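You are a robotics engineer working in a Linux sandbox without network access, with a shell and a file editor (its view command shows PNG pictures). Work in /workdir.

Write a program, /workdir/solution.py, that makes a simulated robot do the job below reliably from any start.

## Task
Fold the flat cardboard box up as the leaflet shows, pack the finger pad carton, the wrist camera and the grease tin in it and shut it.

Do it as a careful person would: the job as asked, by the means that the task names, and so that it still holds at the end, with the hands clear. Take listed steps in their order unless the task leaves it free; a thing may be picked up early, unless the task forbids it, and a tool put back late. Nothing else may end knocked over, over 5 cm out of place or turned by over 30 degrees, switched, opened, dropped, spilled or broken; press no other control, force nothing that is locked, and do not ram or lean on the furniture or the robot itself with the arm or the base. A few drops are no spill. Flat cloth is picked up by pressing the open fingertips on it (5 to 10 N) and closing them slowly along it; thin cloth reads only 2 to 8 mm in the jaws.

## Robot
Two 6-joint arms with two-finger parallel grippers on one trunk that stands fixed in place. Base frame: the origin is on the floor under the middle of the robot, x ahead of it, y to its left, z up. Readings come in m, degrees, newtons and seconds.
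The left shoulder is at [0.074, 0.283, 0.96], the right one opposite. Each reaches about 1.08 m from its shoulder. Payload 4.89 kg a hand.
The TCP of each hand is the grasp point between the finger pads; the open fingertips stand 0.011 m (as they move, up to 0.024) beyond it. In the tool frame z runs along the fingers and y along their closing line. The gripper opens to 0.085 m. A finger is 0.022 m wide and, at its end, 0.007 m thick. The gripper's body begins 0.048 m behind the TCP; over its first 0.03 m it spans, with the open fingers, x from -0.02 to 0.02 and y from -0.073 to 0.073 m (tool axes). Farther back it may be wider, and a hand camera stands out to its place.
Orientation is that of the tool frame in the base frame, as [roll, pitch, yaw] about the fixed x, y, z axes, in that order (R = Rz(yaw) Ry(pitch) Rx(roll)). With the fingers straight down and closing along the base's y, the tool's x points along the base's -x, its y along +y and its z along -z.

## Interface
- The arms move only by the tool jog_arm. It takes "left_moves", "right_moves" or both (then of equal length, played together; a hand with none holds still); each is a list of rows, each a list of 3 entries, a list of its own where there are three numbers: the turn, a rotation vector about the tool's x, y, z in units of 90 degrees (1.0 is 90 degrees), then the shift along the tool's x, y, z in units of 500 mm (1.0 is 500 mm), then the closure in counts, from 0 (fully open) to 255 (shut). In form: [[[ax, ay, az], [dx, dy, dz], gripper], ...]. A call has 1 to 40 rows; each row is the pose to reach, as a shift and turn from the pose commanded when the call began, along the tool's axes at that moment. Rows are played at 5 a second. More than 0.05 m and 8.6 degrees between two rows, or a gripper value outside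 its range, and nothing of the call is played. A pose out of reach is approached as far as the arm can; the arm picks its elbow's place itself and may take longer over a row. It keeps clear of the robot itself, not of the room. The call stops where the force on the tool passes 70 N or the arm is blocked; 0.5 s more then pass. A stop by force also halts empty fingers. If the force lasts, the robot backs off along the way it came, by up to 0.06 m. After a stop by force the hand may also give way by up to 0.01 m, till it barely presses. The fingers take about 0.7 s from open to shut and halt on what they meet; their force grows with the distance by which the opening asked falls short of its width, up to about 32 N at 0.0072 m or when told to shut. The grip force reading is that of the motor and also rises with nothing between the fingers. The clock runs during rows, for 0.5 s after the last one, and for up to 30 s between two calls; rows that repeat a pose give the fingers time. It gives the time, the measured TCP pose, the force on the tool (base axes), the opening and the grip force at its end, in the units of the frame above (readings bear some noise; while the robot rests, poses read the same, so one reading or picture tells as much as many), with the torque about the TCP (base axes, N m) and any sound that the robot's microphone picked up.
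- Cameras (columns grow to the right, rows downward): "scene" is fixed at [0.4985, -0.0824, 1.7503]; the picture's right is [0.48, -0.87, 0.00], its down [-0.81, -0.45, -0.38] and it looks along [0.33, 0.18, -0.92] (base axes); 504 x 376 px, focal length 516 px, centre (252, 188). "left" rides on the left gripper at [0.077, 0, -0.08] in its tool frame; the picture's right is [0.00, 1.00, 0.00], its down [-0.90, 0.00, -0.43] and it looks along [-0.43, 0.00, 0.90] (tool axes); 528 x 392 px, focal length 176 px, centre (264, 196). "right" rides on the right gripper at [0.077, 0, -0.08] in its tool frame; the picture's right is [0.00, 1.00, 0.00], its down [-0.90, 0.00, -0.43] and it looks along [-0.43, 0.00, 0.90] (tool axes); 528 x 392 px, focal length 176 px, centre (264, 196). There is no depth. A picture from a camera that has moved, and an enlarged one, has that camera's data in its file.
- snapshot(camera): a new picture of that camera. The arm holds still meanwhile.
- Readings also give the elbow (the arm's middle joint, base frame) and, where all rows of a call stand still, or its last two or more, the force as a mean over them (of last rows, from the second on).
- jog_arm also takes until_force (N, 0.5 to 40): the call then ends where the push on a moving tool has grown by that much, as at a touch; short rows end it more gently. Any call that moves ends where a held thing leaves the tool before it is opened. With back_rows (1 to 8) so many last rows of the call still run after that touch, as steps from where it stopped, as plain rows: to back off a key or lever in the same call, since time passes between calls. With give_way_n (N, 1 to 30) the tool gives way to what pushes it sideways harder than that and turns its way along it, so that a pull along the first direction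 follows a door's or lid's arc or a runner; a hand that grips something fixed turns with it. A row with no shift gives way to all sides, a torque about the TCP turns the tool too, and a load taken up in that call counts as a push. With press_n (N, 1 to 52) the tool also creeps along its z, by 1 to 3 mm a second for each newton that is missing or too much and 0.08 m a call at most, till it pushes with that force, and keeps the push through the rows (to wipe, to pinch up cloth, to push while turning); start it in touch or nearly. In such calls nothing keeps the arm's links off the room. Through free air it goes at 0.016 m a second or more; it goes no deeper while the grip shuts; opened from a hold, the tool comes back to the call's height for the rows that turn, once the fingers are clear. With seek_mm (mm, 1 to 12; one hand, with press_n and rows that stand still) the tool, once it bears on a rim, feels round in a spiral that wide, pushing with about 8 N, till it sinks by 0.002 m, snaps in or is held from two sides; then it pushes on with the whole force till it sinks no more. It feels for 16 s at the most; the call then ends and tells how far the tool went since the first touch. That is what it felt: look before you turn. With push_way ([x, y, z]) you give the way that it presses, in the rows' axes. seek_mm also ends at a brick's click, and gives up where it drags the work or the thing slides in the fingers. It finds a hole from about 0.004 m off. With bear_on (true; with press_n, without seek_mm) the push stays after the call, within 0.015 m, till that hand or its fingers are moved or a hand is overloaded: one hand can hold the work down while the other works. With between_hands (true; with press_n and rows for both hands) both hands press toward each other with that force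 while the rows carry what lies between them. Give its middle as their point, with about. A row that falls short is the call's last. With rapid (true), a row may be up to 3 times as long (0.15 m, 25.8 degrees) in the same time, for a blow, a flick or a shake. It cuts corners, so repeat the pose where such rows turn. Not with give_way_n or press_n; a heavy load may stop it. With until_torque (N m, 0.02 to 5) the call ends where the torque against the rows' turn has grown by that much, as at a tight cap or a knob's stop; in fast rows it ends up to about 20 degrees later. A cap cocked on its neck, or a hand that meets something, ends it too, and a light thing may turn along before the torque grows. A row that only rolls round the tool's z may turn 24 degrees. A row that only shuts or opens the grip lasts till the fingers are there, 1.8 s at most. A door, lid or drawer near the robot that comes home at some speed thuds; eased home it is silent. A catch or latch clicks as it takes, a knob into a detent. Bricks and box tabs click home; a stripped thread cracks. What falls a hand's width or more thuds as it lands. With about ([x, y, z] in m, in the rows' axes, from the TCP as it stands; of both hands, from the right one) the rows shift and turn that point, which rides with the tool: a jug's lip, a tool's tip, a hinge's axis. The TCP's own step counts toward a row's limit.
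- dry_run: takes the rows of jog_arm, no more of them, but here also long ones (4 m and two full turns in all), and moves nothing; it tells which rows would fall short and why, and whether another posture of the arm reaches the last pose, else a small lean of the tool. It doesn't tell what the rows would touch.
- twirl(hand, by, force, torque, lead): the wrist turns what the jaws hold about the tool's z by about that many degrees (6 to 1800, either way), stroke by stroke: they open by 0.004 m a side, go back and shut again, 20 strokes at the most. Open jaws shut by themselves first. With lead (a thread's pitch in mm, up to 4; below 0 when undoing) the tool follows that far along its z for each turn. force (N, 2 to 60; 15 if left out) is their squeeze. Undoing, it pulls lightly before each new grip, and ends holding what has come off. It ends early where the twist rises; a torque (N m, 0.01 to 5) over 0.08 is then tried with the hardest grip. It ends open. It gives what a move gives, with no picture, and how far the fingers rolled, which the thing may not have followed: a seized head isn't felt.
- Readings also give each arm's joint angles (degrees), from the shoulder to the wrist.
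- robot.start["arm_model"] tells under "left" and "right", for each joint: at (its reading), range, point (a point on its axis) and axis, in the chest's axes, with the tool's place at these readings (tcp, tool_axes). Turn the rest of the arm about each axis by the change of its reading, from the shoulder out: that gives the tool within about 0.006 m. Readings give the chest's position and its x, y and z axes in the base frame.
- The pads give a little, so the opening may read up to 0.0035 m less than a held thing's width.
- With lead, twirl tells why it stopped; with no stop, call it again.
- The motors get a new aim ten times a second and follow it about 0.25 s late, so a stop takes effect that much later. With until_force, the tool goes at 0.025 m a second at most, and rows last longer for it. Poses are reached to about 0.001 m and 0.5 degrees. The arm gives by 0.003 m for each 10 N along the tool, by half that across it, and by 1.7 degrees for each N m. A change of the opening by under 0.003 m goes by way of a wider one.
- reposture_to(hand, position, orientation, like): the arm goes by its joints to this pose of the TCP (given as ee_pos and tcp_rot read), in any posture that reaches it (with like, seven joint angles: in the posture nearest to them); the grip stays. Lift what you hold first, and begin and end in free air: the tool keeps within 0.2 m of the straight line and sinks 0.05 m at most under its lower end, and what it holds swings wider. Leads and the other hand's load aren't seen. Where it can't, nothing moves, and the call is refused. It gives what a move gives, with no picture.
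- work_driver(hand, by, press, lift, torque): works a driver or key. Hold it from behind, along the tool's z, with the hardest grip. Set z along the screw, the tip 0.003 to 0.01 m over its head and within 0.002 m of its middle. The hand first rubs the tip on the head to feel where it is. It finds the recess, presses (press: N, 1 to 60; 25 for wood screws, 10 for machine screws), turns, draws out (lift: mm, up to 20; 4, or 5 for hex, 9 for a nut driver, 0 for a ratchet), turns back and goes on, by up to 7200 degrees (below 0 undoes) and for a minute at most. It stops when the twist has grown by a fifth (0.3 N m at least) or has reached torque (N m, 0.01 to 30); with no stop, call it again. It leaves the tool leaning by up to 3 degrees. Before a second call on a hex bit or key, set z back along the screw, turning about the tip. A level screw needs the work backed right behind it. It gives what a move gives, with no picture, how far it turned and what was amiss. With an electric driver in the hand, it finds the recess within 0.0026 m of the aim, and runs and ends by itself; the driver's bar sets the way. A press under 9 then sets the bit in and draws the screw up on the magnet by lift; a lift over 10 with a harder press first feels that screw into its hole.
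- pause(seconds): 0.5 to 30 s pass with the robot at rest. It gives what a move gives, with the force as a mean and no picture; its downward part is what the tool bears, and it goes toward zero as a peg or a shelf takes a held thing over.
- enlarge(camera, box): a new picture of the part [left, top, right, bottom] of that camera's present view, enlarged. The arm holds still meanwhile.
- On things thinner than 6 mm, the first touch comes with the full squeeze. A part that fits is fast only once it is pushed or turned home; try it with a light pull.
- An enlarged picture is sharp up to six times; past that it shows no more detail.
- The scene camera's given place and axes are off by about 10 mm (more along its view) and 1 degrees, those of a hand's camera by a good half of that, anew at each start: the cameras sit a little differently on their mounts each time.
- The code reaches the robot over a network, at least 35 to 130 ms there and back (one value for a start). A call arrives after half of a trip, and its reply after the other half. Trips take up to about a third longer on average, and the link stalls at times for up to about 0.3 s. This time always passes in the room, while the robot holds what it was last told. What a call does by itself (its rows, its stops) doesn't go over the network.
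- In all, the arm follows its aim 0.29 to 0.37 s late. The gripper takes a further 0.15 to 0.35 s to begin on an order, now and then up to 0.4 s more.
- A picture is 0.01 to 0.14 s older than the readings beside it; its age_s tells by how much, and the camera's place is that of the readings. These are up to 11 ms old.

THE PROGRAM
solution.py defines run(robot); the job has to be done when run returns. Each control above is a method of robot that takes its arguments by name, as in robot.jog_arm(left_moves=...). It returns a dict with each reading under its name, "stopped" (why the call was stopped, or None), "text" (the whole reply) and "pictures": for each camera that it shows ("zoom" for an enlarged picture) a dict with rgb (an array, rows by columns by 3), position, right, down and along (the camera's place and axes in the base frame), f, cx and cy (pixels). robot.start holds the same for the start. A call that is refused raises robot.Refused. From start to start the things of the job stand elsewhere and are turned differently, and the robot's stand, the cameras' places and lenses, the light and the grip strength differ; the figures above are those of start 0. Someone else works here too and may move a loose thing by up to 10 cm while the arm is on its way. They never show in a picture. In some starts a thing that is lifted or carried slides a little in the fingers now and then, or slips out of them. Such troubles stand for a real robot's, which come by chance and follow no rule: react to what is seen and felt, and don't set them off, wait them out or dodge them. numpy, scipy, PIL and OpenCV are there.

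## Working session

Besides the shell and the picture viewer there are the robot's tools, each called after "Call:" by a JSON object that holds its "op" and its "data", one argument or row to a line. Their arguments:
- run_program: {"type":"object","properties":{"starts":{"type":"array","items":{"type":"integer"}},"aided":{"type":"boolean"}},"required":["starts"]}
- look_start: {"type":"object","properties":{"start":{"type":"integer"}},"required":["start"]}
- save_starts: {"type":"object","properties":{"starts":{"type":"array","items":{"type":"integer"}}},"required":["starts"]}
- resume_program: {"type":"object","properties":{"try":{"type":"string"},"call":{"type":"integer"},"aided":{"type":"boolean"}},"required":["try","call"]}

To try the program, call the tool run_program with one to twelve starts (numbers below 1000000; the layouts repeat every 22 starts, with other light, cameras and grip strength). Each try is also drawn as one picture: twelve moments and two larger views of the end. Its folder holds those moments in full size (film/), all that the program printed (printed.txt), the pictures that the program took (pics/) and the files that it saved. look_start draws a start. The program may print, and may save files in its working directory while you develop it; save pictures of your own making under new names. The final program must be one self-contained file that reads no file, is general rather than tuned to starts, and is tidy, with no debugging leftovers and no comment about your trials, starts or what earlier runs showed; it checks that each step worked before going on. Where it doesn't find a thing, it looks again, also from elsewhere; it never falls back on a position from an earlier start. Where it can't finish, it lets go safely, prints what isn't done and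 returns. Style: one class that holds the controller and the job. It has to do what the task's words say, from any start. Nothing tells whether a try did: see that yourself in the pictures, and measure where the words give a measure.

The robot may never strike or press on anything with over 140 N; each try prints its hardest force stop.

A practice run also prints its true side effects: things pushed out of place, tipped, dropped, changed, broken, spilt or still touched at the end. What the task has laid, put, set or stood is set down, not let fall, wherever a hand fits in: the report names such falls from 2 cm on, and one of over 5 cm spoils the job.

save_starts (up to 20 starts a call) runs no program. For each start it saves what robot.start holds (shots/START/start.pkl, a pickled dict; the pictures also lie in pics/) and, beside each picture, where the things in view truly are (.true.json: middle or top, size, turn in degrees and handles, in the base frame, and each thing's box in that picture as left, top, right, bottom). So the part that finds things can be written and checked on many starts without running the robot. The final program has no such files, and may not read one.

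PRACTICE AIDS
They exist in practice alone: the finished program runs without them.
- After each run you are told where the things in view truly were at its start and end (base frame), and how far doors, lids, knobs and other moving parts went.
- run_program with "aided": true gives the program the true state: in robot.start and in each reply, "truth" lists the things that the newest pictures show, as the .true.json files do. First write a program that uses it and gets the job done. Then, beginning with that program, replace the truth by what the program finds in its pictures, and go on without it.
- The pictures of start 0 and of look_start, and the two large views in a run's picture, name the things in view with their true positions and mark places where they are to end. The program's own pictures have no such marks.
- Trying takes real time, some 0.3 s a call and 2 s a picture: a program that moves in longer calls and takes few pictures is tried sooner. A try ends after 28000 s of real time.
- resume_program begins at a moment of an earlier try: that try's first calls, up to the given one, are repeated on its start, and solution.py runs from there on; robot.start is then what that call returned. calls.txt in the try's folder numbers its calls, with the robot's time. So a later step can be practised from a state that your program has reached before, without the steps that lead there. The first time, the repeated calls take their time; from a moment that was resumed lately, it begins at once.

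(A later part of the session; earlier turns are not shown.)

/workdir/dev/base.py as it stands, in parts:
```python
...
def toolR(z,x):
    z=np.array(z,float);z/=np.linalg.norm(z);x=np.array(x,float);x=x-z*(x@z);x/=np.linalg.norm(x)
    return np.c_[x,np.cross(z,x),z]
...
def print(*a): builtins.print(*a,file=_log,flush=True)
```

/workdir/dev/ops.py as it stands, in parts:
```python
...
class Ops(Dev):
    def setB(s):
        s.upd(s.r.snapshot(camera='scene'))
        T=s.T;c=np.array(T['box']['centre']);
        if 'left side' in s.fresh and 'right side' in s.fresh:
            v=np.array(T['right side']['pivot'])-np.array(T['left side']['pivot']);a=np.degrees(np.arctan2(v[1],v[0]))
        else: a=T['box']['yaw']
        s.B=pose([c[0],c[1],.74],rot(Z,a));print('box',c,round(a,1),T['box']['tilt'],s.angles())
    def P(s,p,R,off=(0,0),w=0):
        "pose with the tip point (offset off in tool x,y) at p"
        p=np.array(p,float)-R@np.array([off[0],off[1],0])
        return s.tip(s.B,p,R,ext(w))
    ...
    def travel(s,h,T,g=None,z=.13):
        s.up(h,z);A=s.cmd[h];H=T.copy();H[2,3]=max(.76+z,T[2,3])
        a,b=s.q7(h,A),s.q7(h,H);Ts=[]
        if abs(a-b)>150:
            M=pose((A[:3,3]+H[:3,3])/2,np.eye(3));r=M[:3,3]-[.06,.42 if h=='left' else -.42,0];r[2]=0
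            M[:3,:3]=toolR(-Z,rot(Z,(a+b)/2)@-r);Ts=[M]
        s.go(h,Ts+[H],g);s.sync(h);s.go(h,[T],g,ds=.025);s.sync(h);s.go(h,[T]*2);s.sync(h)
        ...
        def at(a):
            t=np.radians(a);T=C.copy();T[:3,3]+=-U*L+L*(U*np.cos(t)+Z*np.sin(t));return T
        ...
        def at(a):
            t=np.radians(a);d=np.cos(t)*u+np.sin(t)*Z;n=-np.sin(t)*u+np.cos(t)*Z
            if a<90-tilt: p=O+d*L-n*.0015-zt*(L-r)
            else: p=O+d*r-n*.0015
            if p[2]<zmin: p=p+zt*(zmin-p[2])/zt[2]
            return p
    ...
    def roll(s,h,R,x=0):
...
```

```bash
cd /workdir && ls -la . dev tools runs && cat dev/base.py dev/ops.py dev/e8.py
```

```text
.:
total 48
drwxr-xr-x  8 agent agent 4096 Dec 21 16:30 .
drwxr-xr-x 22 root  root  4096 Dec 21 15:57 ..
drwxr-xr-x  2 agent agent 4096 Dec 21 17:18 dev
drwxr-xr-x  2 agent agent 4096 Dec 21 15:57 pics
drwxr-xr-x 18 agent agent 4096 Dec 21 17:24 runs
drwxr-xr-x 22 agent agent 4096 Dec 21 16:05 shots
-rw-r--r--  1 agent agent 9417 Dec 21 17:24 solution.py
drwxr-xr-x  3 agent agent 4096 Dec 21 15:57 start0
drwxr-xr-x  2 agent agent 4096 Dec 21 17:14 tools

dev:
total 52
drwxr-xr-x 2 agent agent 4096 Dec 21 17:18 .
drwxr-xr-x 8 agent agent 4096 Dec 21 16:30 ..
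-rw-r--r-- 1 agent agent 3299 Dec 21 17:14 base.py
-rw-r--r-- 1 agent agent 1626 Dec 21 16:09 e1.py
-rw-r--r-- 1 agent agent 1102 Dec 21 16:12 e2.py
-rw-r--r-- 1 agent agent 1219 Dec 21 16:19 e3.py
-rw-r--r-- 1 agent agent 1166 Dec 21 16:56 e4.py
-rw-r--r-- 1 agent agent 1469 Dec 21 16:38 e5.py
-rw-r--r-- 1 agent agent 1199 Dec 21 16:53 e6.py
-rw-r--r-- 1 agent agent  620 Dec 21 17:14 e7.py
-rw-r--r-- 1 agent agent  361 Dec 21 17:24 e8.py
-rw-r--r-- 1 agent agent 5757 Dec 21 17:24 ops.py

runs:
total 72
drwxr-xr-x 18 agent agent 4096 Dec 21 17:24 .
drwxr-xr-x  8 agent agent 4096 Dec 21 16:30 ..
drwxr-xr-x  4 agent agent 4096 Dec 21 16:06 002_start0
drwxr-xr-x  4 agent agent 4096 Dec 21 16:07 003_start14
drwxr-xr-x  4 agent agent 4096 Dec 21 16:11 004_start10
drwxr-xr-x  4 agent agent 4096 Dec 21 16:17 005_start10
drwxr-xr-x  4 agent agent 4096 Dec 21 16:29 006_start10
drwxr-xr-x  4 agent agent 4096 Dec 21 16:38 007_start17
drwxr-xr-x  4 agent agent 4096 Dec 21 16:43 008_start17
drwxr-xr-x  4 agent agent 4096 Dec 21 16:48 009_start17
drwxr-xr-x  4 agent agent 4096 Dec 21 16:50 010_start17
drwxr-xr-x  4 agent agent 4096 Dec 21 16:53 011_start17
drwxr-xr-x  4 agent agent 4096 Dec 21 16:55 012_start17
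drwxr-xr-x  4 agent agent 4096 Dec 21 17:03 013_start17
drwxr-xr-x  4 agent agent 4096 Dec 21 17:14 014_start17
drwxr-xr-x  4 agent agent 4096 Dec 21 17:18 015_start17
drwxr-xr-x  4 agent agent 4096 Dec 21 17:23 016_start17
drwxr-xr-x  4 agent agent 4096 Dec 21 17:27 017_start17

tools:
total 20
drwxr-xr-x 2 agent agent 4096 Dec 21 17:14 .
drwxr-xr-x 8 agent agent 4096 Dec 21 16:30 ..
-rw-r--r-- 1 agent agent  235 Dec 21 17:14 lg.sh
-rw-r--r-- 1 agent agent  427 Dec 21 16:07 mont.py
-rw-r--r-- 1 agent agent 1274 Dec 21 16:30 top.py
import numpy as np, pickle
from scipy.spatial.transform import Rotation as Rot
np.set_printoptions(precision=4,suppress=True,linewidth=200)
def pose(p,R):
    T=np.eye(4);T[:3,:3]=R;T[:3,3]=p;return T
def rot(axis,deg):
    a=np.array(axis,float);return Rot.from_rotvec(a/np.linalg.norm(a)*np.radians(deg)).as_matrix()
X,Y,Z=np.eye(3)
def toolR(z,x):
    z=np.array(z,float);z/=np.linalg.norm(z);x=np.array(x,float);x=x-z*(x@z);x/=np.linalg.norm(x)
    return np.c_[x,np.cross(z,x),z]
def interp(A,B,ds,da):
    d=np.linalg.norm(B[:3,3]-A[:3,3]);rv=Rot.from_matrix(A[:3,:3].T@B[:3,:3]).as_rotvec()
    n=max(1,int(np.ceil(max(d/ds,np.degrees(np.linalg.norm(rv))/da))))
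    return [pose(A[:3,3]+(B[:3,3]-A[:3,3])*k/n,A[:3,:3]@Rot.from_rotvec(rv*k/n).as_matrix()) for k in range(1,n+1)]
class Dev:
    def __init__(s,robot):
        s.r=robot;s.last=robot.start;s.cmd={};s.grip={}
        s.T={}
        s.upd(robot.start)
        for h in('left','right'):
            s.cmd[h]=s.meas(h);s.grip[h]=0 if s.last[h+'_opening']>.08 else 255
    def upd(s,r):
        if 'left_ee_pos' in r: s.last=r
        for t in r.get('truth',[]): s.T[t['name'].replace('flat cardboard box','').strip() or 'box']=t
        s.fresh=[t['name'].replace('flat cardboard box','').strip() or 'box' for t in r.get('truth',[])]
    def meas(s,h):
        return pose(s.last[h+'_ee_pos'],Rot.from_euler('xyz',s.last[h+'_tcp_rot'],degrees=True).as_matrix())
    def sync(s,h): s.cmd[h]=s.meas(h)
    def F(s,h): return np.array(s.last[h+'_ft_force'])
    def box(s):
        b=s.T['box'];return pose([b['centre'][0],b['centre'][1],.74],rot(Z,b['yaw']))
    def play(s,paths,**kw):
        n=max(len(p) for p in paths.values())
        for i in range(0,n,40):
            a={}
            for h,p in paths.items():
                p=p+[p[-1]]*(n-len(p));C=s.cmd[h];rows=[]
                for T,g in p[i:i+40]:
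                    rows.append([(Rot.from_matrix(C[:3,:3].T@T[:3,:3]).as_rotvec()/(np.pi/2)).tolist(),(C[:3,:3].T@(T[:3,3]-C[:3,3])/.5).tolist(),float(g)])
                a[h+'_moves']=rows;s.cmd[h]=T;s.grip[h]=g
            r=s.r.jog_arm(**a,**kw);s.upd(r)
            if r['stopped'] or kw:
                if r['stopped']: print('STOP',r['stopped'])
                for h in paths: s.sync(h)
                if r['stopped']: break
        return r
    def path(s,h,Ts,g=None,ds=.04,da=8):
        A=s.cmd[h];out=[];g=s.grip[h] if g is None else g
        for B in Ts:
            out+=[(T,g) for T in interp(A,B,ds,da)];A=B
        return out
    def go(s,h,Ts,g=None,ds=.04,da=8,**kw):
        return s.play({h:s.path(h,Ts,g,ds,da)},**kw)
    def angles(s,snap=None):
        if snap: s.upd(s.r.snapshot(camera=snap))
        if snap and getattr(s,'all',0):
            f=set(s.fresh)
            for c in {'scene','left','right'}-{snap}: s.upd(s.r.snapshot(camera=c));f|=set(s.fresh)
            s.fresh=f
        return {k:t['now'] for k,t in s.T.items() if 'now' in t and k in s.fresh and abs(t['now'])>.5}
    def tip(s,B,p,R,L=.024):
        R=B[:3,:3]@R
        return pose(B[:3,:3]@np.array(p,float)+B[:3,3]-R[:,2]*L,R)
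    def rel(s,B,h,L=.024):
        M=np.linalg.inv(B)@s.meas(h);return M[:3,3]+M[:3,2]*L
import builtins
_log=open('log.txt','w')
def print(*a): builtins.print(*a,file=_log,flush=True)
def ext(w): return .011+(np.sqrt(.05706**2-(.0375-(.085-w)/2)**2)-.043)*.94
class Ops(Dev):
    def setB(s):
        s.upd(s.r.snapshot(camera='scene'))
        T=s.T;c=np.array(T['box']['centre']);
        if 'left side' in s.fresh and 'right side' in s.fresh:
            v=np.array(T['right side']['pivot'])-np.array(T['left side']['pivot']);a=np.degrees(np.arctan2(v[1],v[0]))
        else: a=T['box']['yaw']
        s.B=pose([c[0],c[1],.74],rot(Z,a));print('box',c,round(a,1),T['box']['tilt'],s.angles())
    def P(s,p,R,off=(0,0),w=0):
        "pose with the tip point (offset off in tool x,y) at p"
        p=np.array(p,float)-R@np.array([off[0],off[1],0])
        return s.tip(s.B,p,R,ext(w))
    def here(s,h,w=0): return s.rel(s.B,h,ext(w))
    def Fb(s,h): return s.B[:3,:3].T@s.F(h)
    def up(s,h,z=.13,g=None):
        T=s.cmd[h].copy();T[2,3]=max(T[2,3],.74+z+.02);s.go(h,[T],g);s.sync(h)
    def q7(s,h,T):
        b=np.array([.06,.42 if h=='left' else -.42]);r=T[:2,3]-b
        x=T[:2,0];return np.degrees(np.arctan2(-r[0]*x[1]+r[1]*x[0],-r@x))
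    def travel(s,h,T,g=None,z=.13):
        s.up(h,z);A=s.cmd[h];H=T.copy();H[2,3]=max(.76+z,T[2,3])
        a,b=s.q7(h,A),s.q7(h,H);Ts=[]
        if abs(a-b)>150:
            M=pose((A[:3,3]+H[:3,3])/2,np.eye(3));r=M[:3,3]-[.06,.42 if h=='left' else -.42,0];r[2]=0
            M[:3,:3]=toolR(-Z,rot(Z,(a+b)/2)@-r);Ts=[M]
        s.go(h,Ts+[H],g);s.sync(h);s.go(h,[T],g,ds=.025);s.sync(h);s.go(h,[T]*2);s.sync(h)
    def hold(s,h,p,R,f=30,z=.13):
        s.travel(h,s.P([p[0],p[1],.012],R),255,z)
        s.go(h,[s.P([p[0],p[1],-.002],R)],ds=.002,until_force=4)
        s.play({h:[(s.cmd[h],255)]*6},press_n=f,bear_on=True,push_way=(R.T@-Z).tolist());print('hold',h,s.here(h),s.Fb(h))
    def sup(s,R,n):
        "tip corner offset (tool x,y) that leads along n"
        a,b=R[:,0]@n,R[:,1]@n
        return (.011*np.clip(a*8,-1,1),.007*np.clip(b*8,-1,1))
    def lift(s,h,O,u,L,R,amax=56,pre=.005,z=.13):
        O=np.array(O,float);u=np.array(u,float);off=s.sup(R,-u)
        P=lambda p:s.P(p,R,off)
        s.travel(h,P(O+u*(L+.008)+Z*.008),255,z)
        s.go(h,[P(O+u*(L+.008)-Z*.003)],ds=.002,until_force=3);z0=s.here(h)[2];print('table',z0,s.Fb(h))
        s.go(h,[P(O+u*(L-pre)+Z*(z0-O[2]-.0006))],ds=.003);print(' edge',s.here(h),s.Fb(h))
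        U=s.B[:3,:3]@u;C=s.cmd[h].copy();L-=pre
        def at(a):
            t=np.radians(a);T=C.copy();T[:3,3]+=-U*L+L*(U*np.cos(t)+Z*np.sin(t));return T
        s.go(h,[at(a) for a in np.linspace(0,amax,30)[1:]]);print(' lifted',s.here(h),s.Fb(h),s.angles(h))
        T=s.cmd[h].copy();T[:3,3]+=U*(L*(1-np.cos(np.radians(amax)))+.018);s.go(h,[T],ds=.008);s.sync(h);print(' released',s.angles(h))
    def sweep(s,h,O,u,L,R,a0,a1,tilt=25,r=.04,back=True):
        O=np.array(O,float);u=np.array(u,float);off=s.sup(R,-u);ax=np.cross(Z,u)
        Rt=rot(ax,tilt)@R;zt=-Rt[:,2];zmin=2*abs(off[0]+off[1])*np.sin(np.radians(tilt))+.002
        def at(a):
            t=np.radians(a);d=np.cos(t)*u+np.sin(t)*Z;n=-np.sin(t)*u+np.cos(t)*Z
            if a<90-tilt: p=O+d*L-n*.0015-zt*(L-r)
            else: p=O+d*r-n*.0015
            if p[2]<zmin: p=p+zt*(zmin-p[2])/zt[2]
            return p
        s.go(h,[s.P(at(a0)+u*.012,Rt,off)],ds=.01);s.sync(h)
        s.go(h,[s.P(at(a),Rt,off) for a in np.linspace(a0,a1,int((a1-a0)/4)+2)]);print(' sweep',s.here(h),s.Fb(h),s.angles(h))
        if back:
            s.go(h,[s.P(at(a),Rt,off) for a in np.linspace(a1,75,10)]+[s.P(at(75)+u*.015+Z*.02,Rt,off)]);s.sync(h);print(' rest',s.angles(h))
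    def ear(s,h,sx,sy,R,a0=-45,a1=170,r=.04,z=.025):
        O=np.array([sx*.0915,sy*.0832,z])
        def at(a,gap=0):
            t=np.radians(a);d=sy*Y*np.cos(t)-sx*X*np.sin(t);n=-sy*Y*np.sin(t)-sx*X*np.cos(t)
            reach=.011*abs(R[:,0]@n)+.007*abs(R[:,1]@n)
            return s.P(O+d*r-n*(.0015+reach+gap),R)
        s.travel(h,at(a0,.008),255,.09)
        s.go(h,[at(a) for a in np.linspace(a0,a1,36)]);print('ear',sx,sy,s.here(h),s.Fb(h),s.angles(h))
        s.go(h,[at(a) for a in np.linspace(a1,75,10)]);s.up(h,.09);print(' rest',s.angles(h))
    def cnt(s,w): return float(np.clip(255*(1-w/.0853),0,255))
    def roll(s,h,R,x=0):
        O=np.array([x,-.0865,.0015]);u=-Y;sg=np.sign(R[:,1]@Y)
        def at(a):
            t=np.radians(a);d=np.cos(t)*u+np.sin(t)*Z;tl=25-10*a/90;Rt=rot(X,tl)@R
            return s.P(O+d*.108+Rt[:,2]*.012+u*.0015,Rt,(0,.007*sg))
        T=at(10);T[:3,3]+=s.B[:3,:3]@u*.012
        s.travel(h,T,255,.05)
        for lo,hi in((10,25),(25,40),(40,60),(60,80),(80,100)):
            s.go(h,[at(a) for a in np.linspace(lo,hi,8)]);print('raise',hi,s.here(h),s.Fb(h),s.angles(h))
        H=np.array([x,-.0835,.055]);w=.044;r=.04
        def over(b,w):
            t=np.radians(b);d=np.cos(t)*Z+np.sin(t)*Y;n=-np.sin(t)*Z+np.cos(t)*Y
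            Rb=rot(X,15*np.clip((90-b)/60,0,1))@R
            return s.P(H+d*(r+.003)-n*.003,Rb,(0,sg*(w/2+.007*np.clip((100-b)/20,0,1))),w)
        s.go(h,[over(30,0)],ds=.005);print('over',s.here(h),s.Fb(h),s.angles(h))
        s.play({h:[(over(30+k,w*k/8),s.cnt(w*min(1,(k+1)/8))) for k in range(1,9)]})
        for lo,hi in((40,70),(70,95),(95,115),(115,130)):
            s.go(h,[over(b,w) for b in np.linspace(lo,hi,8)]);print('over',hi,s.here(h,w),s.Fb(h),s.angles(h))
        s.r.snapshot(camera='scene')
        for w,z in ((.036,.025),(.028,.021),(.02,.018),(.014,.018),(.008,.018),(0,.018)):
            T=s.P([x,-.0885+max(w,.0095)/2,z],R,(0,0),w)
            r_=s.go(h,[T]*3,s.cnt(w));print('pinch',w,s.last[h+'_opening'],s.last[h+'_grip_force'],s.Fb(h),s.angles(h),[l for l in r_['text'].split('\n') if 'sound' in l or 'hear' in l or 'click' in l])
        s.go(h,[T],s.cnt(.03));print('open',s.angles(h));s.up(h,.1)
def run(robot):
    d=Ops(robot);d.grip={'left':255,'right':255};d.setB();s=d;h='right'
    RY=toolR(-Z,Y);Ry=toolR(-Z,-Y);RX=toolR(-Z,X);Rx=toolR(-Z,-X)
    d.all=1
    d.lift('right',[-.075,-.143,.0015],-Y,.054,Ry,amax=75,pre=.005)
    d.roll('right',Rx,-.05)
    d.travel('right',d.P([-.15,-.2,.15],Ry))
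    d.travel('left',d.P([.0,.3,.15],RY))
    d.setB()
```

```bash
cd /workdir && ls runs/017_start17 runs/017_start17/pics runs/017_start17/film pics start0 start0/pics | head -120; cat runs/017_start17/log.txt; cat tools/lg.sh tools/mont.py tools/top.py; cat dev/e4.py dev/e7.py
```

```text
pics:

runs/017_start17:
calls.txt
film
film.png
log.txt
pics
printed.txt
solution.py

runs/017_start17/film:
00_257s.png
01_257s.png
02_278s.png
03_291s.png
04_296s.png
05_300s.png
06_310s.png
07_313s.png
08_316s.png
09_319s.png
10_326s.png
11_339s.png

runs/017_start17/pics:
188_scene.json
188_scene.png
189_scene.json
189_scene.png
198_right.json
198_right.png
199_left.json
199_left.png
200_scene.json
200_scene.png
202_right.json
202_right.png
203_left.json
203_left.png
204_scene.json
204_scene.png
210_right.json
210_right.png
211_left.json
211_left.png
212_scene.json
212_scene.png
214_right.json
214_right.png
215_left.json
215_left.png
216_scene.json
216_scene.png
218_right.json
218_right.png
219_left.json
219_left.png
220_scene.json
220_scene.png
222_right.json
222_right.png
223_left.json
223_left.png
224_scene.json
224_scene.png
226_right.json
226_right.png
227_left.json
227_left.png
228_scene.json
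228_scene.png
230_right.json
230_right.png
231_left.json
231_left.png
232_scene.json
232_scene.png
235_right.json
235_right.png
236_left.json
236_left.png
237_scene.json
237_scene.png
239_right.json
239_right.png
240_left.json
240_left.png
241_scene.json
241_scene.png
243_right.json
243_right.png
244_left.json
244_left.png
245_scene.json
245_scene.png
247_right.json
247_right.png
248_left.json
248_left.png
249_scene.json
249_scene.png
250_scene.json
250_scene.png
252_right.json
252_right.png
253_left.json
253_left.png
254_scene.json
254_scene.png
256_right.json
256_right.png
257_left.json
257_left.png
258_scene.json
258_scene.png
260_right.json
260_right.png
261_left.json
261_left.png
box [0.661 0.043 0.741] 50.3 0 {'right side': 78.4, 'right front ear': 84.0, 'right back ear': 82.6, 'left back ear': 81.5, 'left side': 77.8, 'left front ear': 85.7}
STOP stopped in row 6 (right hand): the force on the tool changed by as much as was asked; the commanded pose now lies on the row's line, as far along as the tool got
table -1.0043020251111062e-05 [-0.524   0.4748  1.    ]
 edge [-0.0752 -0.2082  0.0001] [  0.5371 -12.5488   0.    ]
 lifted [-0.0753 -0.1672  0.0469] [-0.3258 -2.7393  1.7   ] {'right side': 78.4, 'right front ear': 84.0, 'right back ear': 82.6, 'left back ear': 81.5, 'left side': 77.8, 'left front ear': 85.6, 'front wall': 2.5, 'wall top': 15.3, 'inner wall': 61.0}
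 released {'right side': 78.4, 'right front ear': 84.0, 'right back ear': 82.6, 'left back ear': 81.5, 'left side': 77.8, 'left front ear': 85.6, 'wall top': 4.2, 'inner wall': 28.6}
raise 25 [-0.0498 -0.1888  0.0331] [ 0.4339 -0.6795 -0.6   ] {'right side': 78.4, 'right front ear': 84.0, 'right back ear': 82.6, 'left back ear': 81.5, 'left side': 77.7, 'left front ear': 85.6, 'front wall': 6.6, 'wall top': 7.1, 'inner wall': 35.5}
raise 40 [-0.0501 -0.1744  0.0573] [0. 0. 1.] {'right side': 78.4, 'right front ear': 84.0, 'right back ear': 82.6, 'left back ear': 81.5, 'left side': 77.7, 'left front ear': 85.6, 'wall top': 4.0, 'inner wall': 28.6}
raise 60 [-0.0504 -0.1461  0.0812] [-0.5371  0.334  -0.2   ] {'right side': 78.3, 'right front ear': 84.0, 'right back ear': 82.6, 'left back ear': 81.5, 'left side': 77.7, 'left front ear': 85.6, 'wall top': 4.0, 'inner wall': 28.6}
raise 80 [-0.0507 -0.1112  0.0948] [-0.2292  0.5895  0.9   ] {'right side': 78.3, 'right front ear': 84.0, 'right back ear': 82.6, 'left back ear': 81.5, 'left side': 77.7, 'left front ear': 85.6, 'wall top': 4.0, 'inner wall': 28.5}
raise 100 [-0.0514 -0.0738  0.0949] [ 0.7679 -0.1425 -0.7   ] {'right side': 78.3, 'right front ear': 84.0, 'right back ear': 82.6, 'left back ear': 81.5, 'left side': 77.7, 'left front ear': 85.6, 'wall top': 4.0, 'inner wall': 28.5}
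over [-0.0518 -0.0725  0.0915] [-0.3831  0.4617  0.7   ] {'right side': 78.3, 'right front ear': 84.0, 'right back ear': 82.6, 'left back ear': 81.5, 'left side': 77.7, 'left front ear': 85.6, 'wall top': 4.0, 'inner wall': 28.5}
over 70 [-0.0504 -0.0736  0.0702] [ 0.6517 -0.6287  0.1   ] {'right side': 78.3, 'right front ear': 84.0, 'right back ear': 82.5, 'left back ear': 81.5, 'left side': 77.7, 'left front ear': 85.6, 'wall top': 4.0, 'inner wall': 28.5}
over 95 [-0.0505 -0.0653  0.0535] [-0.3962  0.3209 -0.3   ] {'right side': 78.3, 'right front ear': 84.0, 'right back ear': 82.5, 'left back ear': 81.5, 'left side': 77.7, 'left front ear': 87.2, 'wall top': 4.0, 'inner wall': 28.5}
over 115 [-0.0506 -0.066   0.0392] [-0.0917 -0.9857  0.1   ] {'right side': 78.3, 'right front ear': 84.0, 'right back ear': 82.5, 'left back ear': 81.5, 'left side': 77.6, 'left front ear': 86.7, 'wall top': 4.0, 'inner wall': 28.5}
over 130 [-0.0516 -0.0716  0.0291] [-0.2194 -0.8318  0.4   ] {'right side': 78.3, 'right front ear': 84.0, 'right back ear': 82.5, 'left back ear': 81.5, 'left side': 77.6, 'left front ear': 85.7, 'wall top': 4.0, 'inner wall': 28.5}
pinch 0.036 0.0361 0.1 [ 0.0622 -0.858  -0.3   ] {'right side': 78.3, 'right front ear': 84.0, 'right back ear': 82.5, 'left back ear': 81.5, 'left side': 77.6, 'left front ear': 85.7, 'wall top': 4.0, 'inner wall': 28.5} []
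pinch 0.028 0.0281 0.0 [-0.2816  0.0262 -0.2   ] {'right side': 78.3, 'right front ear': 84.0, 'right back ear': 82.5, 'left back ear': 81.5, 'left side': 77.6, 'left front ear': 85.7, 'wall top': 4.0, 'inner wall': 28.5} []
pinch 0.02 0.0199 0.0 [ 0.0115 -0.6402  0.7   ] {'right side': 78.3, 'right front ear': 84.0, 'right back ear': 82.5, 'left back ear': 81.5, 'left side': 77.6, 'left front ear': 85.7, 'wall top': 4.0, 'inner wall': 28.5} []
pinch 0.014 0.0141 0.1 [ 0.0639 -0.077   0.5   ] {'right side': 78.3, 'right front ear': 84.0, 'right back ear': 82.5, 'left back ear': 81.5, 'left side': 77.6, 'left front ear': 85.7, 'wall top': 4.0, 'inner wall': 28.5} []
pinch 0.008 0.0077 0.1 [-0.691   0.2063  0.6   ] {'right side': 78.3, 'right front ear': 84.0, 'right back ear': 82.5, 'left back ear': 81.5, 'left side': 77.3, 'left front ear': 86.1, 'wall top': 4.0, 'inner wall': 28.5} []
pinch 0 0.0032 35.5 [1.3426 5.2723 1.7   ] {'right side': 78.3, 'right front ear': 84.0, 'right back ear': 82.5, 'left back ear': 81.5, 'left side': 77.2, 'left front ear': 89.8, 'wall top': 4.0, 'inner wall': 28.5} []
open {'right side': 78.3, 'right front ear': 84.0, 'right back ear': 82.5, 'left back ear': 81.5, 'left side': 77.4, 'left front ear': 85.7, 'wall top': 4.0, 'inner wall': 28.5}
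box [0.662 0.044 0.741] 50.0 0 {'right back ear': 82.5, 'left back ear': 81.5, 'left side': 77.4, 'left front ear': 85.7, 'wall top': 4.0, 'inner wall': 28.5}
d=$(ls -d /workdir/runs/* | tail -1); echo $d; grep -v 'as was asked' $d/log.txt | sed "s/'//g; s/left /L/g; s/right /R/g; s/front ear/fe/g; s/back ear/be/g; s/ wall//g; s/lid wing/wing/g; s/: /:/g" | cut -c1-260; tail -1 $d/calls.txt
import sys
from PIL import Image
out=sys.argv[1]; cols=int(sys.argv[2]); sc=float(sys.argv[3])
ims=[Image.open(f).convert('RGB') for f in sys.argv[4:]]
w=int(max(i.size[0] for i in ims)*sc);h=int(max(i.size[1] for i in ims)*sc)
rows=(len(ims)+cols-1)//cols
W=Image.new('RGB',(w*cols,h*rows))
for k,i in enumerate(ims): W.paste(i.resize((int(i.size[0]*sc),int(i.size[1]*sc)),Image.LANCZOS),((k%cols)*w,(k//cols)*h))
W.save(out)
import json,pickle,numpy as np,cv2
def topview(p,B,x0,x1,y0,y1,res,z=.743):
    xs=np.arange(x0,x1,res);ys=np.arange(y1,y0,-res);gx,gy=np.meshgrid(xs,ys)
    P=np.stack([gx,gy,0*gx],-1)@B[:3,:3].T+B[:3,3];P[...,2]=z
    D=P-np.array(p['position']);w=D@np.array(p['along'])
    u=D@np.array(p['right'])/w*p['f']+p['cx'];v=D@np.array(p['down'])/w*p['f']+p['cy']
    return cv2.remap(p['rgb'],(u-.5).astype('f4'),(v-.5).astype('f4'),cv2.INTER_CUBIC)
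def truth(s):
    T={}
    for c in('scene','left','right'):
        for t in json.load(open(f'/workdir/shots/{s}/pics/000_{c}.true.json'))['things']: T[t['name']]=t
    return T
if __name__=='__main__':
    ims=[]
    for s in range(20):
        st=pickle.load(open(f'shots/{s}/start.pkl','rb'))
        im=topview(st['pictures']['scene'],np.eye(4),-.05,1.3,-.85,.75,.004).copy()
        f=lambda x,y:(int((x+.05)/.004),int((.75-y)/.004))
        for y in(.42,-.42):
            cv2.circle(im,f(.06,y),4,(255,0,0),-1);cv2.circle(im,f(.06,y),int(.92/.004),(255,255,0),1)
        cv2.circle(im,f(0,0),4,(255,0,255),-1)
        im=np.ascontiguousarray(np.rot90(im));cv2.putText(im,str(s),(5,20),0,.7,(255,255,255),2);ims.append(im)
    cv2.imwrite('/tmp/a.png',np.vstack([np.hstack(ims[i*5:i*5+5]) for i in range(4)])[...,::-1])
def run(robot):
    d=Ops(robot);d.setB()
    for c in (40,80,120,160,200,220,240,255):
        d.go('right',[d.cmd['right']],c);print(c,d.last['right_opening'])
    RY=toolR(-Z,Y);Ry=toolR(-Z,-Y);RX=toolR(-Z,X);Rx=toolR(-Z,-X)
    d.hold('left',[.03,.0],rot(X,-15)@RY,40)
    d.lift('right',[-.0915,-.02,.0015],-X,.053,Rx)
    d.sweep('right',[-.0915,-.02,.0015],-X,.053,Rx,24,162)
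    d.travel('right',d.P([-.15,-.2,.15],Ry))
    d.travel('left',d.P([.1,.15,.15],RY))
    d.setB()
    d.hold('right',[-.03,.0],rot(X,15)@Ry,40)
    d.lift('left',[.0915,.02,.0015],X,.053,RX)
    d.sweep('left',[.0915,.02,.0015],X,.053,RX,24,162)
    d.travel('left',d.P([.1,.15,.15],RY))
    d.travel('right',d.P([-.15,-.2,.15],Ry))
    d.setB()
    d.hold('left',[0,.06],rot(X,-20)@RY,15)
    d.ear('right',-1,-1,rot(X,10)@Ry)
    d.ear('right',1,-1,rot(X,10)@Ry)
    d.travel('right',d.P([-.15,-.2,.15],Ry))
    d.travel('left',d.P([.0,.2,.15],RY))
    d.setB()
    d.hold('right',[0,-.05],rot(X,15)@Ry,15)
    d.ear('left',-1,1,rot(X,-10)@RY)
    d.ear('left',1,1,rot(X,-10)@RY)
    d.travel('left',d.P([.0,.3,.15],RY))
    d.travel('right',d.P([-.15,-.2,.15],Ry))
    d.setB()
def run(robot):
    d=Ops(robot);d.grip={'left':255,'right':255};d.setB()
    RY=toolR(-Z,Y);Ry=toolR(-Z,-Y);RX=toolR(-Z,X);Rx=toolR(-Z,-X)
    d.hold('left',[0,.04],rot(X,-20)@RY,30)
    for sx,R in((-1,Rx),(1,Rx)):
        R=rot(X,15)@R
        d.travel('right',d.P([sx*.13,-.05,.035],R,(0,0)),z=.09)
        d.go('right',[d.P([sx*.102,-.05,.035],R),d.P([sx*.13,-.05,.035],R)],ds=.004);print(d.angles('right'))
    d.setB();d.all=1;d.lift('right',[-.07,-.0865,.0015],-Y,.111,Ry,amax=45,pre=.004)
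    d.roll('right',Rx)
    d.travel('right',d.P([-.15,-.2,.15],Ry))
    d.travel('left',d.P([.0,.3,.15],RY))
    d.setB()
```

View /workdir/start0/pics/000_scene.png

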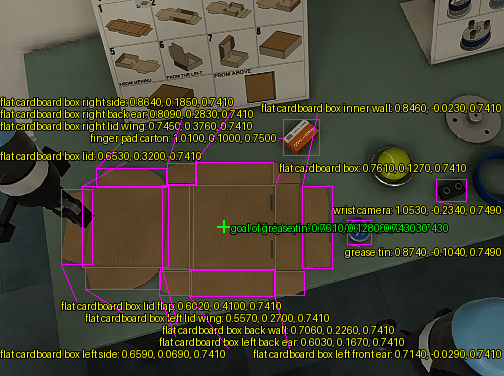

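```bash
cd /workdir && sed -n 150,185p runs/017_start17/calls.txt | cut -c1-160; cat runs/017_start17/printed.txt | head; ls runs/017_start17/pics | head -3; python - <<'E'
import pickle
st=pickle.load(open('shots/17/start.pkl','rb'))
print(st.keys()); print(st['arm_model'])
E
```

```text
150 251.0 s jog_arm
151 252.3 s jog_arm
152 253.4 s jog_arm
153 257.1 s jog_arm
154 257.1 s snapshot
155 257.0 s snapshot
156 257.1 s snapshot
157 258.2 s jog_arm
158 262.2 s jog_arm
159 264.0 s jog_arm
160 265.1 s jog_arm
161 267.3 s jog_arm
162 269.0 s jog_arm
163 275.5 s jog_arm
164 275.6 s snapshot
165 275.7 s snapshot
166 275.8 s snapshot
167 277.9 s jog_arm
168 278.0 s snapshot
169 278.1 s snapshot
170 278.2 s snapshot
171 279.2 s jog_arm
172 282.3 s jog_arm
173 283.6 s jog_arm
174 284.7 s jog_arm
175 287.0 s jog_arm
176 287.1 s snapshot
177 287.2 s snapshot
178 287.3 s snapshot
179 290.5 s jog_arm
180 290.6 s snapshot
181 290.7 s snapshot
182 290.8 s snapshot
183 293.1 s jog_arm
184 293.2 s snapshot
185 293.3 s snapshot
188_scene.json
188_scene.png
189_scene.json
dict_keys(['stopped', 'text', 'time', 'left_ee_pos', 'left_tcp_rot', 'left_ft_force', 'left_ft_torque', 'left_opening', 'left_grip_force', 'left_joint angles', 'left_elbow', 'right_ee_pos', 'right_tcp_rot', 'right_ft_force', 'right_ft_torque', 'right_opening', 'right_grip_force', 'right_joint angles', 'right_elbow', 'chest position', 'chest axes', 'pictures', 'arm_model'])
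{'left': {'at': [-2.32, 15.82, 0.0, 85.45, 101.26, 90.0, -2.32], 'range': [[-170.0, 170.0], [-95.0, 112.0], [0.0, 0.0], [2.0, 164.0], [-66.0, 273.0], [-170.0, 170.0], [-175.0, 175.0]], 'point': [[0.06, 0.42, 0.0], [0.0656, 0.2821, 0.0], [0.0656, 0.2821, 0.0], [0.176, 0.4177, 0.4089], [0.5602, 0.4332, 0.3323], [0.5653, 0.3063, 0.3323], [0.6652, 0.3104, 0.2323]], 'axis': [[0.0, 0.0, -1.0], [-0.0404, 0.9992, 0.0], [0.0, 0.0, 0.0], [-0.0404, 0.9992, 0.0], [0.0404, -0.9992, 0.0], [0.9992, 0.0404, 0.0], [0.0, 0.0, 1.0]], 'slides': [False, False, False, False, False, False, False], 'tcp': [0.6652, 0.3104, 0.0903], 'tool_axes': [[-1.0, 0.0, 0.0], [0.0, 1.0, 0.0], [0.0, 0.0, -1.0]]}, 'right': {'at': [9.45, 0.35, 0.0, 98.99, 99.33, 90.0, 9.45], 'range': [[-170.0, 170.0], [-95.0, 112.0], [0.0, 0.0], [2.0, 164.0], [-66.0, 273.0], [-170.0, 170.0], [-175.0, 175.0]], 'point': [[0.06, -0.42, 0.0], [0.0373, -0.2839, 0.0], [0.0373, -0.2839, 0.0], [0.0614, -0.4127, 0.425], [0.443, -0.3492, 0.3614], [0.4221, -0.2239, 0.3614], [0.5207, -0.2075, 0.2614]], 'axis': [[0.0, 0.0, 1.0], [-0.1642, 0.9864, 0.0], [0.0, 0.0, 0.0], [-0.1642, 0.9864, 0.0], [0.1642, -0.9864, 0.0], [-0.9864, -0.1642, 0.0], [0.0, 0.0, -1.0]], 'slides': [False, False, False, False, False, False, False], 'tcp': [0.5207, -0.2075, 0.1194], 'tool_axes': [[-1.0, 0.0, 0.0], [0.0, 1.0, 0.0], [0.0, 0.0, -1.0]]}}
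```

```bash
cd /workdir && python - <<'E'
import re
s=open('dev/ops.py').read()
s=s.replace("return s.P(O+d*.108+Rt[:,2]*.012+u*.0015,Rt,(0,.007*sg))","return s.P(O+d*.086+u*.0015+Z*.003*np.cos(t),Rt,(0,.007*sg))")
s=s.replace("T=at(10);T[:3,3]+=s.B[:3,:3]@u*.012","T=at(3);T[:3,3]+=s.B[:3,:3]@u*.025")
s=s.replace("((10,25),(25,40),(40,60),(60,80),(80,100))","((3,25),(25,50),(50,80),(80,103))")
s=s.replace("w=.044;r=.04","w=.044;r=.035")
open('dev/ops.py','w').write(s)
E
cat > dev/e9.py <<'E'
def run(robot):
    d=Ops(robot);d.grip={'left':255,'right':255};d.setB();s=d;h='right'
    RY=toolR(-Z,Y);Ry=toolR(-Z,-Y);RX=toolR(-Z,X);Rx=toolR(-Z,-X)
    d.all=1
    d.roll('right',Rx,-.03)
    d.travel('right',d.P([-.15,-.2,.15],Ry))
    d.travel('left',d.P([.0,.3,.15],RY))
    d.setB()
E
cat dev/base.py dev/ops.py dev/e9.py > solution.py
cat > tools/lg.sh <<'E'
d=$(ls -d /workdir/runs/* | tail -1); echo $d; grep -v 'as was asked' $d/log.txt | sed "s/'//g; s/left /L/g; s/right /R/g; s/front ear/fe/g; s/back ear/be/g; s/ wall//g; s/lid wing/wing/g; s/: /:/g; s/  */ /g" | cut -c1-${1:-260}; tail -1 $d/calls.txt
E
```

```text
(no output)
```

Call:
{"op": "resume_program", "data": {
  "try": "017_start17",
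  "call": 170,
  "aided": true
}}

```text
start 17: the program ran to its end; ended at 336 s after 81 calls; force stops 0; side effects: none; picture: runs/018_start17/film.png
truly, at the start (base frame, m): flat cardboard box middle [0.655, 0.044, 0.741], turned 50.0 degrees; finger pad carton middle [0.868, -0.116, 0.75], turned -63.0 degrees; flat cardboard box inside top [0.654, 0.045, 0.743], turned 50.0 degrees; wrist camera middle [0.845, -0.232, 0.749], turned -42.0 degrees; grease tin middle [0.924, 0.017, 0.749], turned 163.0 degrees; flat cardboard box right back ear middle [0.645, 0.207, 0.741], turned to 0.0 degrees (shut 90.0, open 0.0); flat cardboard box right lid wing middle [0.552, 0.271, 0.741], turned to 0.0 degrees (shut 90.0, open 0.0); flat cardboard box right side middle [0.731, 0.135, 0.741], turned to 0.0 degrees (shut 90.0, open 0.0); box leaflet middle [0.965, 0.3, 0.873], turned -55.0 degrees; flat cardboard box back wall middle [0.568, 0.117, 0.741], turned to -0.0 degrees (shut 90.0, open 0.0); flat cardboard box left front ear middle [0.665, -0.118, 0.741], turned to -0.0 degrees (shut 90.0, open 0.0); flat cardboard box lid middle [0.485, 0.187, 0.741], turned to 0.0 degrees (shut 90.0, open 0.0); flat cardboard box left side middle [0.579, -0.046, 0.741], turned to -0.0 degrees (shut 90.0, open 0.0); flat cardboard box lid flap middle [0.406, 0.253, 0.741], turned to 0.0 degrees (shut 90.0, open 0.0); flat cardboard box left back ear middle [0.493, 0.026, 0.741], turned to 0.0 degrees (shut 90.0, open 0.0); flat cardboard box right front ear middle [0.817, 0.062, 0.741], turned to -0.0 degrees (shut 90.0, open 0.0)
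truly, at the end (base frame, m): flat cardboard box middle [0.662, 0.043, 0.741], turned 50.0 degrees; finger pad carton middle [0.868, -0.116, 0.75], turned -63.0 degrees; flat cardboard box inside top [0.661, 0.044, 0.743], turned 50.0 degrees; wrist camera middle [0.845, -0.232, 0.749], turned -42.0 degrees; grease tin middle [0.924, 0.017, 0.749], turned 163.0 degrees; flat cardboard box lid flap middle [0.413, 0.252, 0.742], turned to 0.0 degrees (shut 90.0, open 0.0); flat cardboard box lid middle [0.493, 0.186, 0.742], turned to -0.2 degrees (shut 90.0, open 0.0); flat cardboard box left front ear middle [0.683, -0.064, 0.774], turned to 85.7 degrees (shut 90.0, open 0.0); flat cardboard box wall top middle [0.754, -0.034, 0.787], turned to 31.2 degrees (shut 90.0, open 0.0); flat cardboard box inner wall middle [0.736, -0.019, 0.802], turned to 70.2 degrees (shut 90.0, open 0.0); flat cardboard box right lid wing middle [0.559, 0.27, 0.742], turned to -0.0 degrees (shut 90.0, open 0.0); flat cardboard box left lid wing middle [0.421, 0.106, 0.742], turned to -0.0 degrees (shut 90.0, open 0.0); flat cardboard box front wall middle [0.741, -0.023, 0.762], turned to 51.8 degrees (shut 90.0, open 0.0); flat cardboard box left side middle [0.599, -0.031, 0.768], turned to 77.8 degrees (shut 90.0, open 0.0); flat cardboard box back wall middle [0.575, 0.116, 0.742], turned to 0.2 degrees (shut 90.0, open 0.0); flat cardboard box left back ear middle [0.551, 0.047, 0.774], turned to 81.5 degrees (shut 90.0, open 0.0)
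truly, parts that move: flat cardboard box right back ear turns from 90 (shut) to 0 (open) degrees: 0 at the start, 0 to 82.6 on the way, 82.5 at the end; flat cardboard box right lid wing turns from 90 (shut) to 0 (open) degrees: 0 at the start, 0 to 0 on the way, -0 at the end; flat cardboard box right side turns from 90 (shut) to 0 (open) degrees: 0 at the start, 0 to 87.8 on the way, 78.4 at the end; flat cardboard box back wall turns from 90 (shut) to 0 (open) degrees: -0 at the start, -0 to 0.4 on the way, 0.2 at the end; flat cardboard box left front ear turns from 90 (shut) to 0 (open) degrees: -0 at the start, -0 to 90.9 on the way, 85.7 at the end; flat cardboard box lid turns from 90 (shut) to 0 (open) degrees: 0 at the start, -0.4 to 0 on the way, -0.2 at the end; flat cardboard box left side turns from 90 (shut) to 0 (open) degrees: -0 at the start, -0 to 87.8 on the way, 77.8 at the end; flat cardboard box lid flap turns from 90 (shut) to 0 (open) degrees: 0 at the start, 0 to 0 on the way, 0 at the end
```

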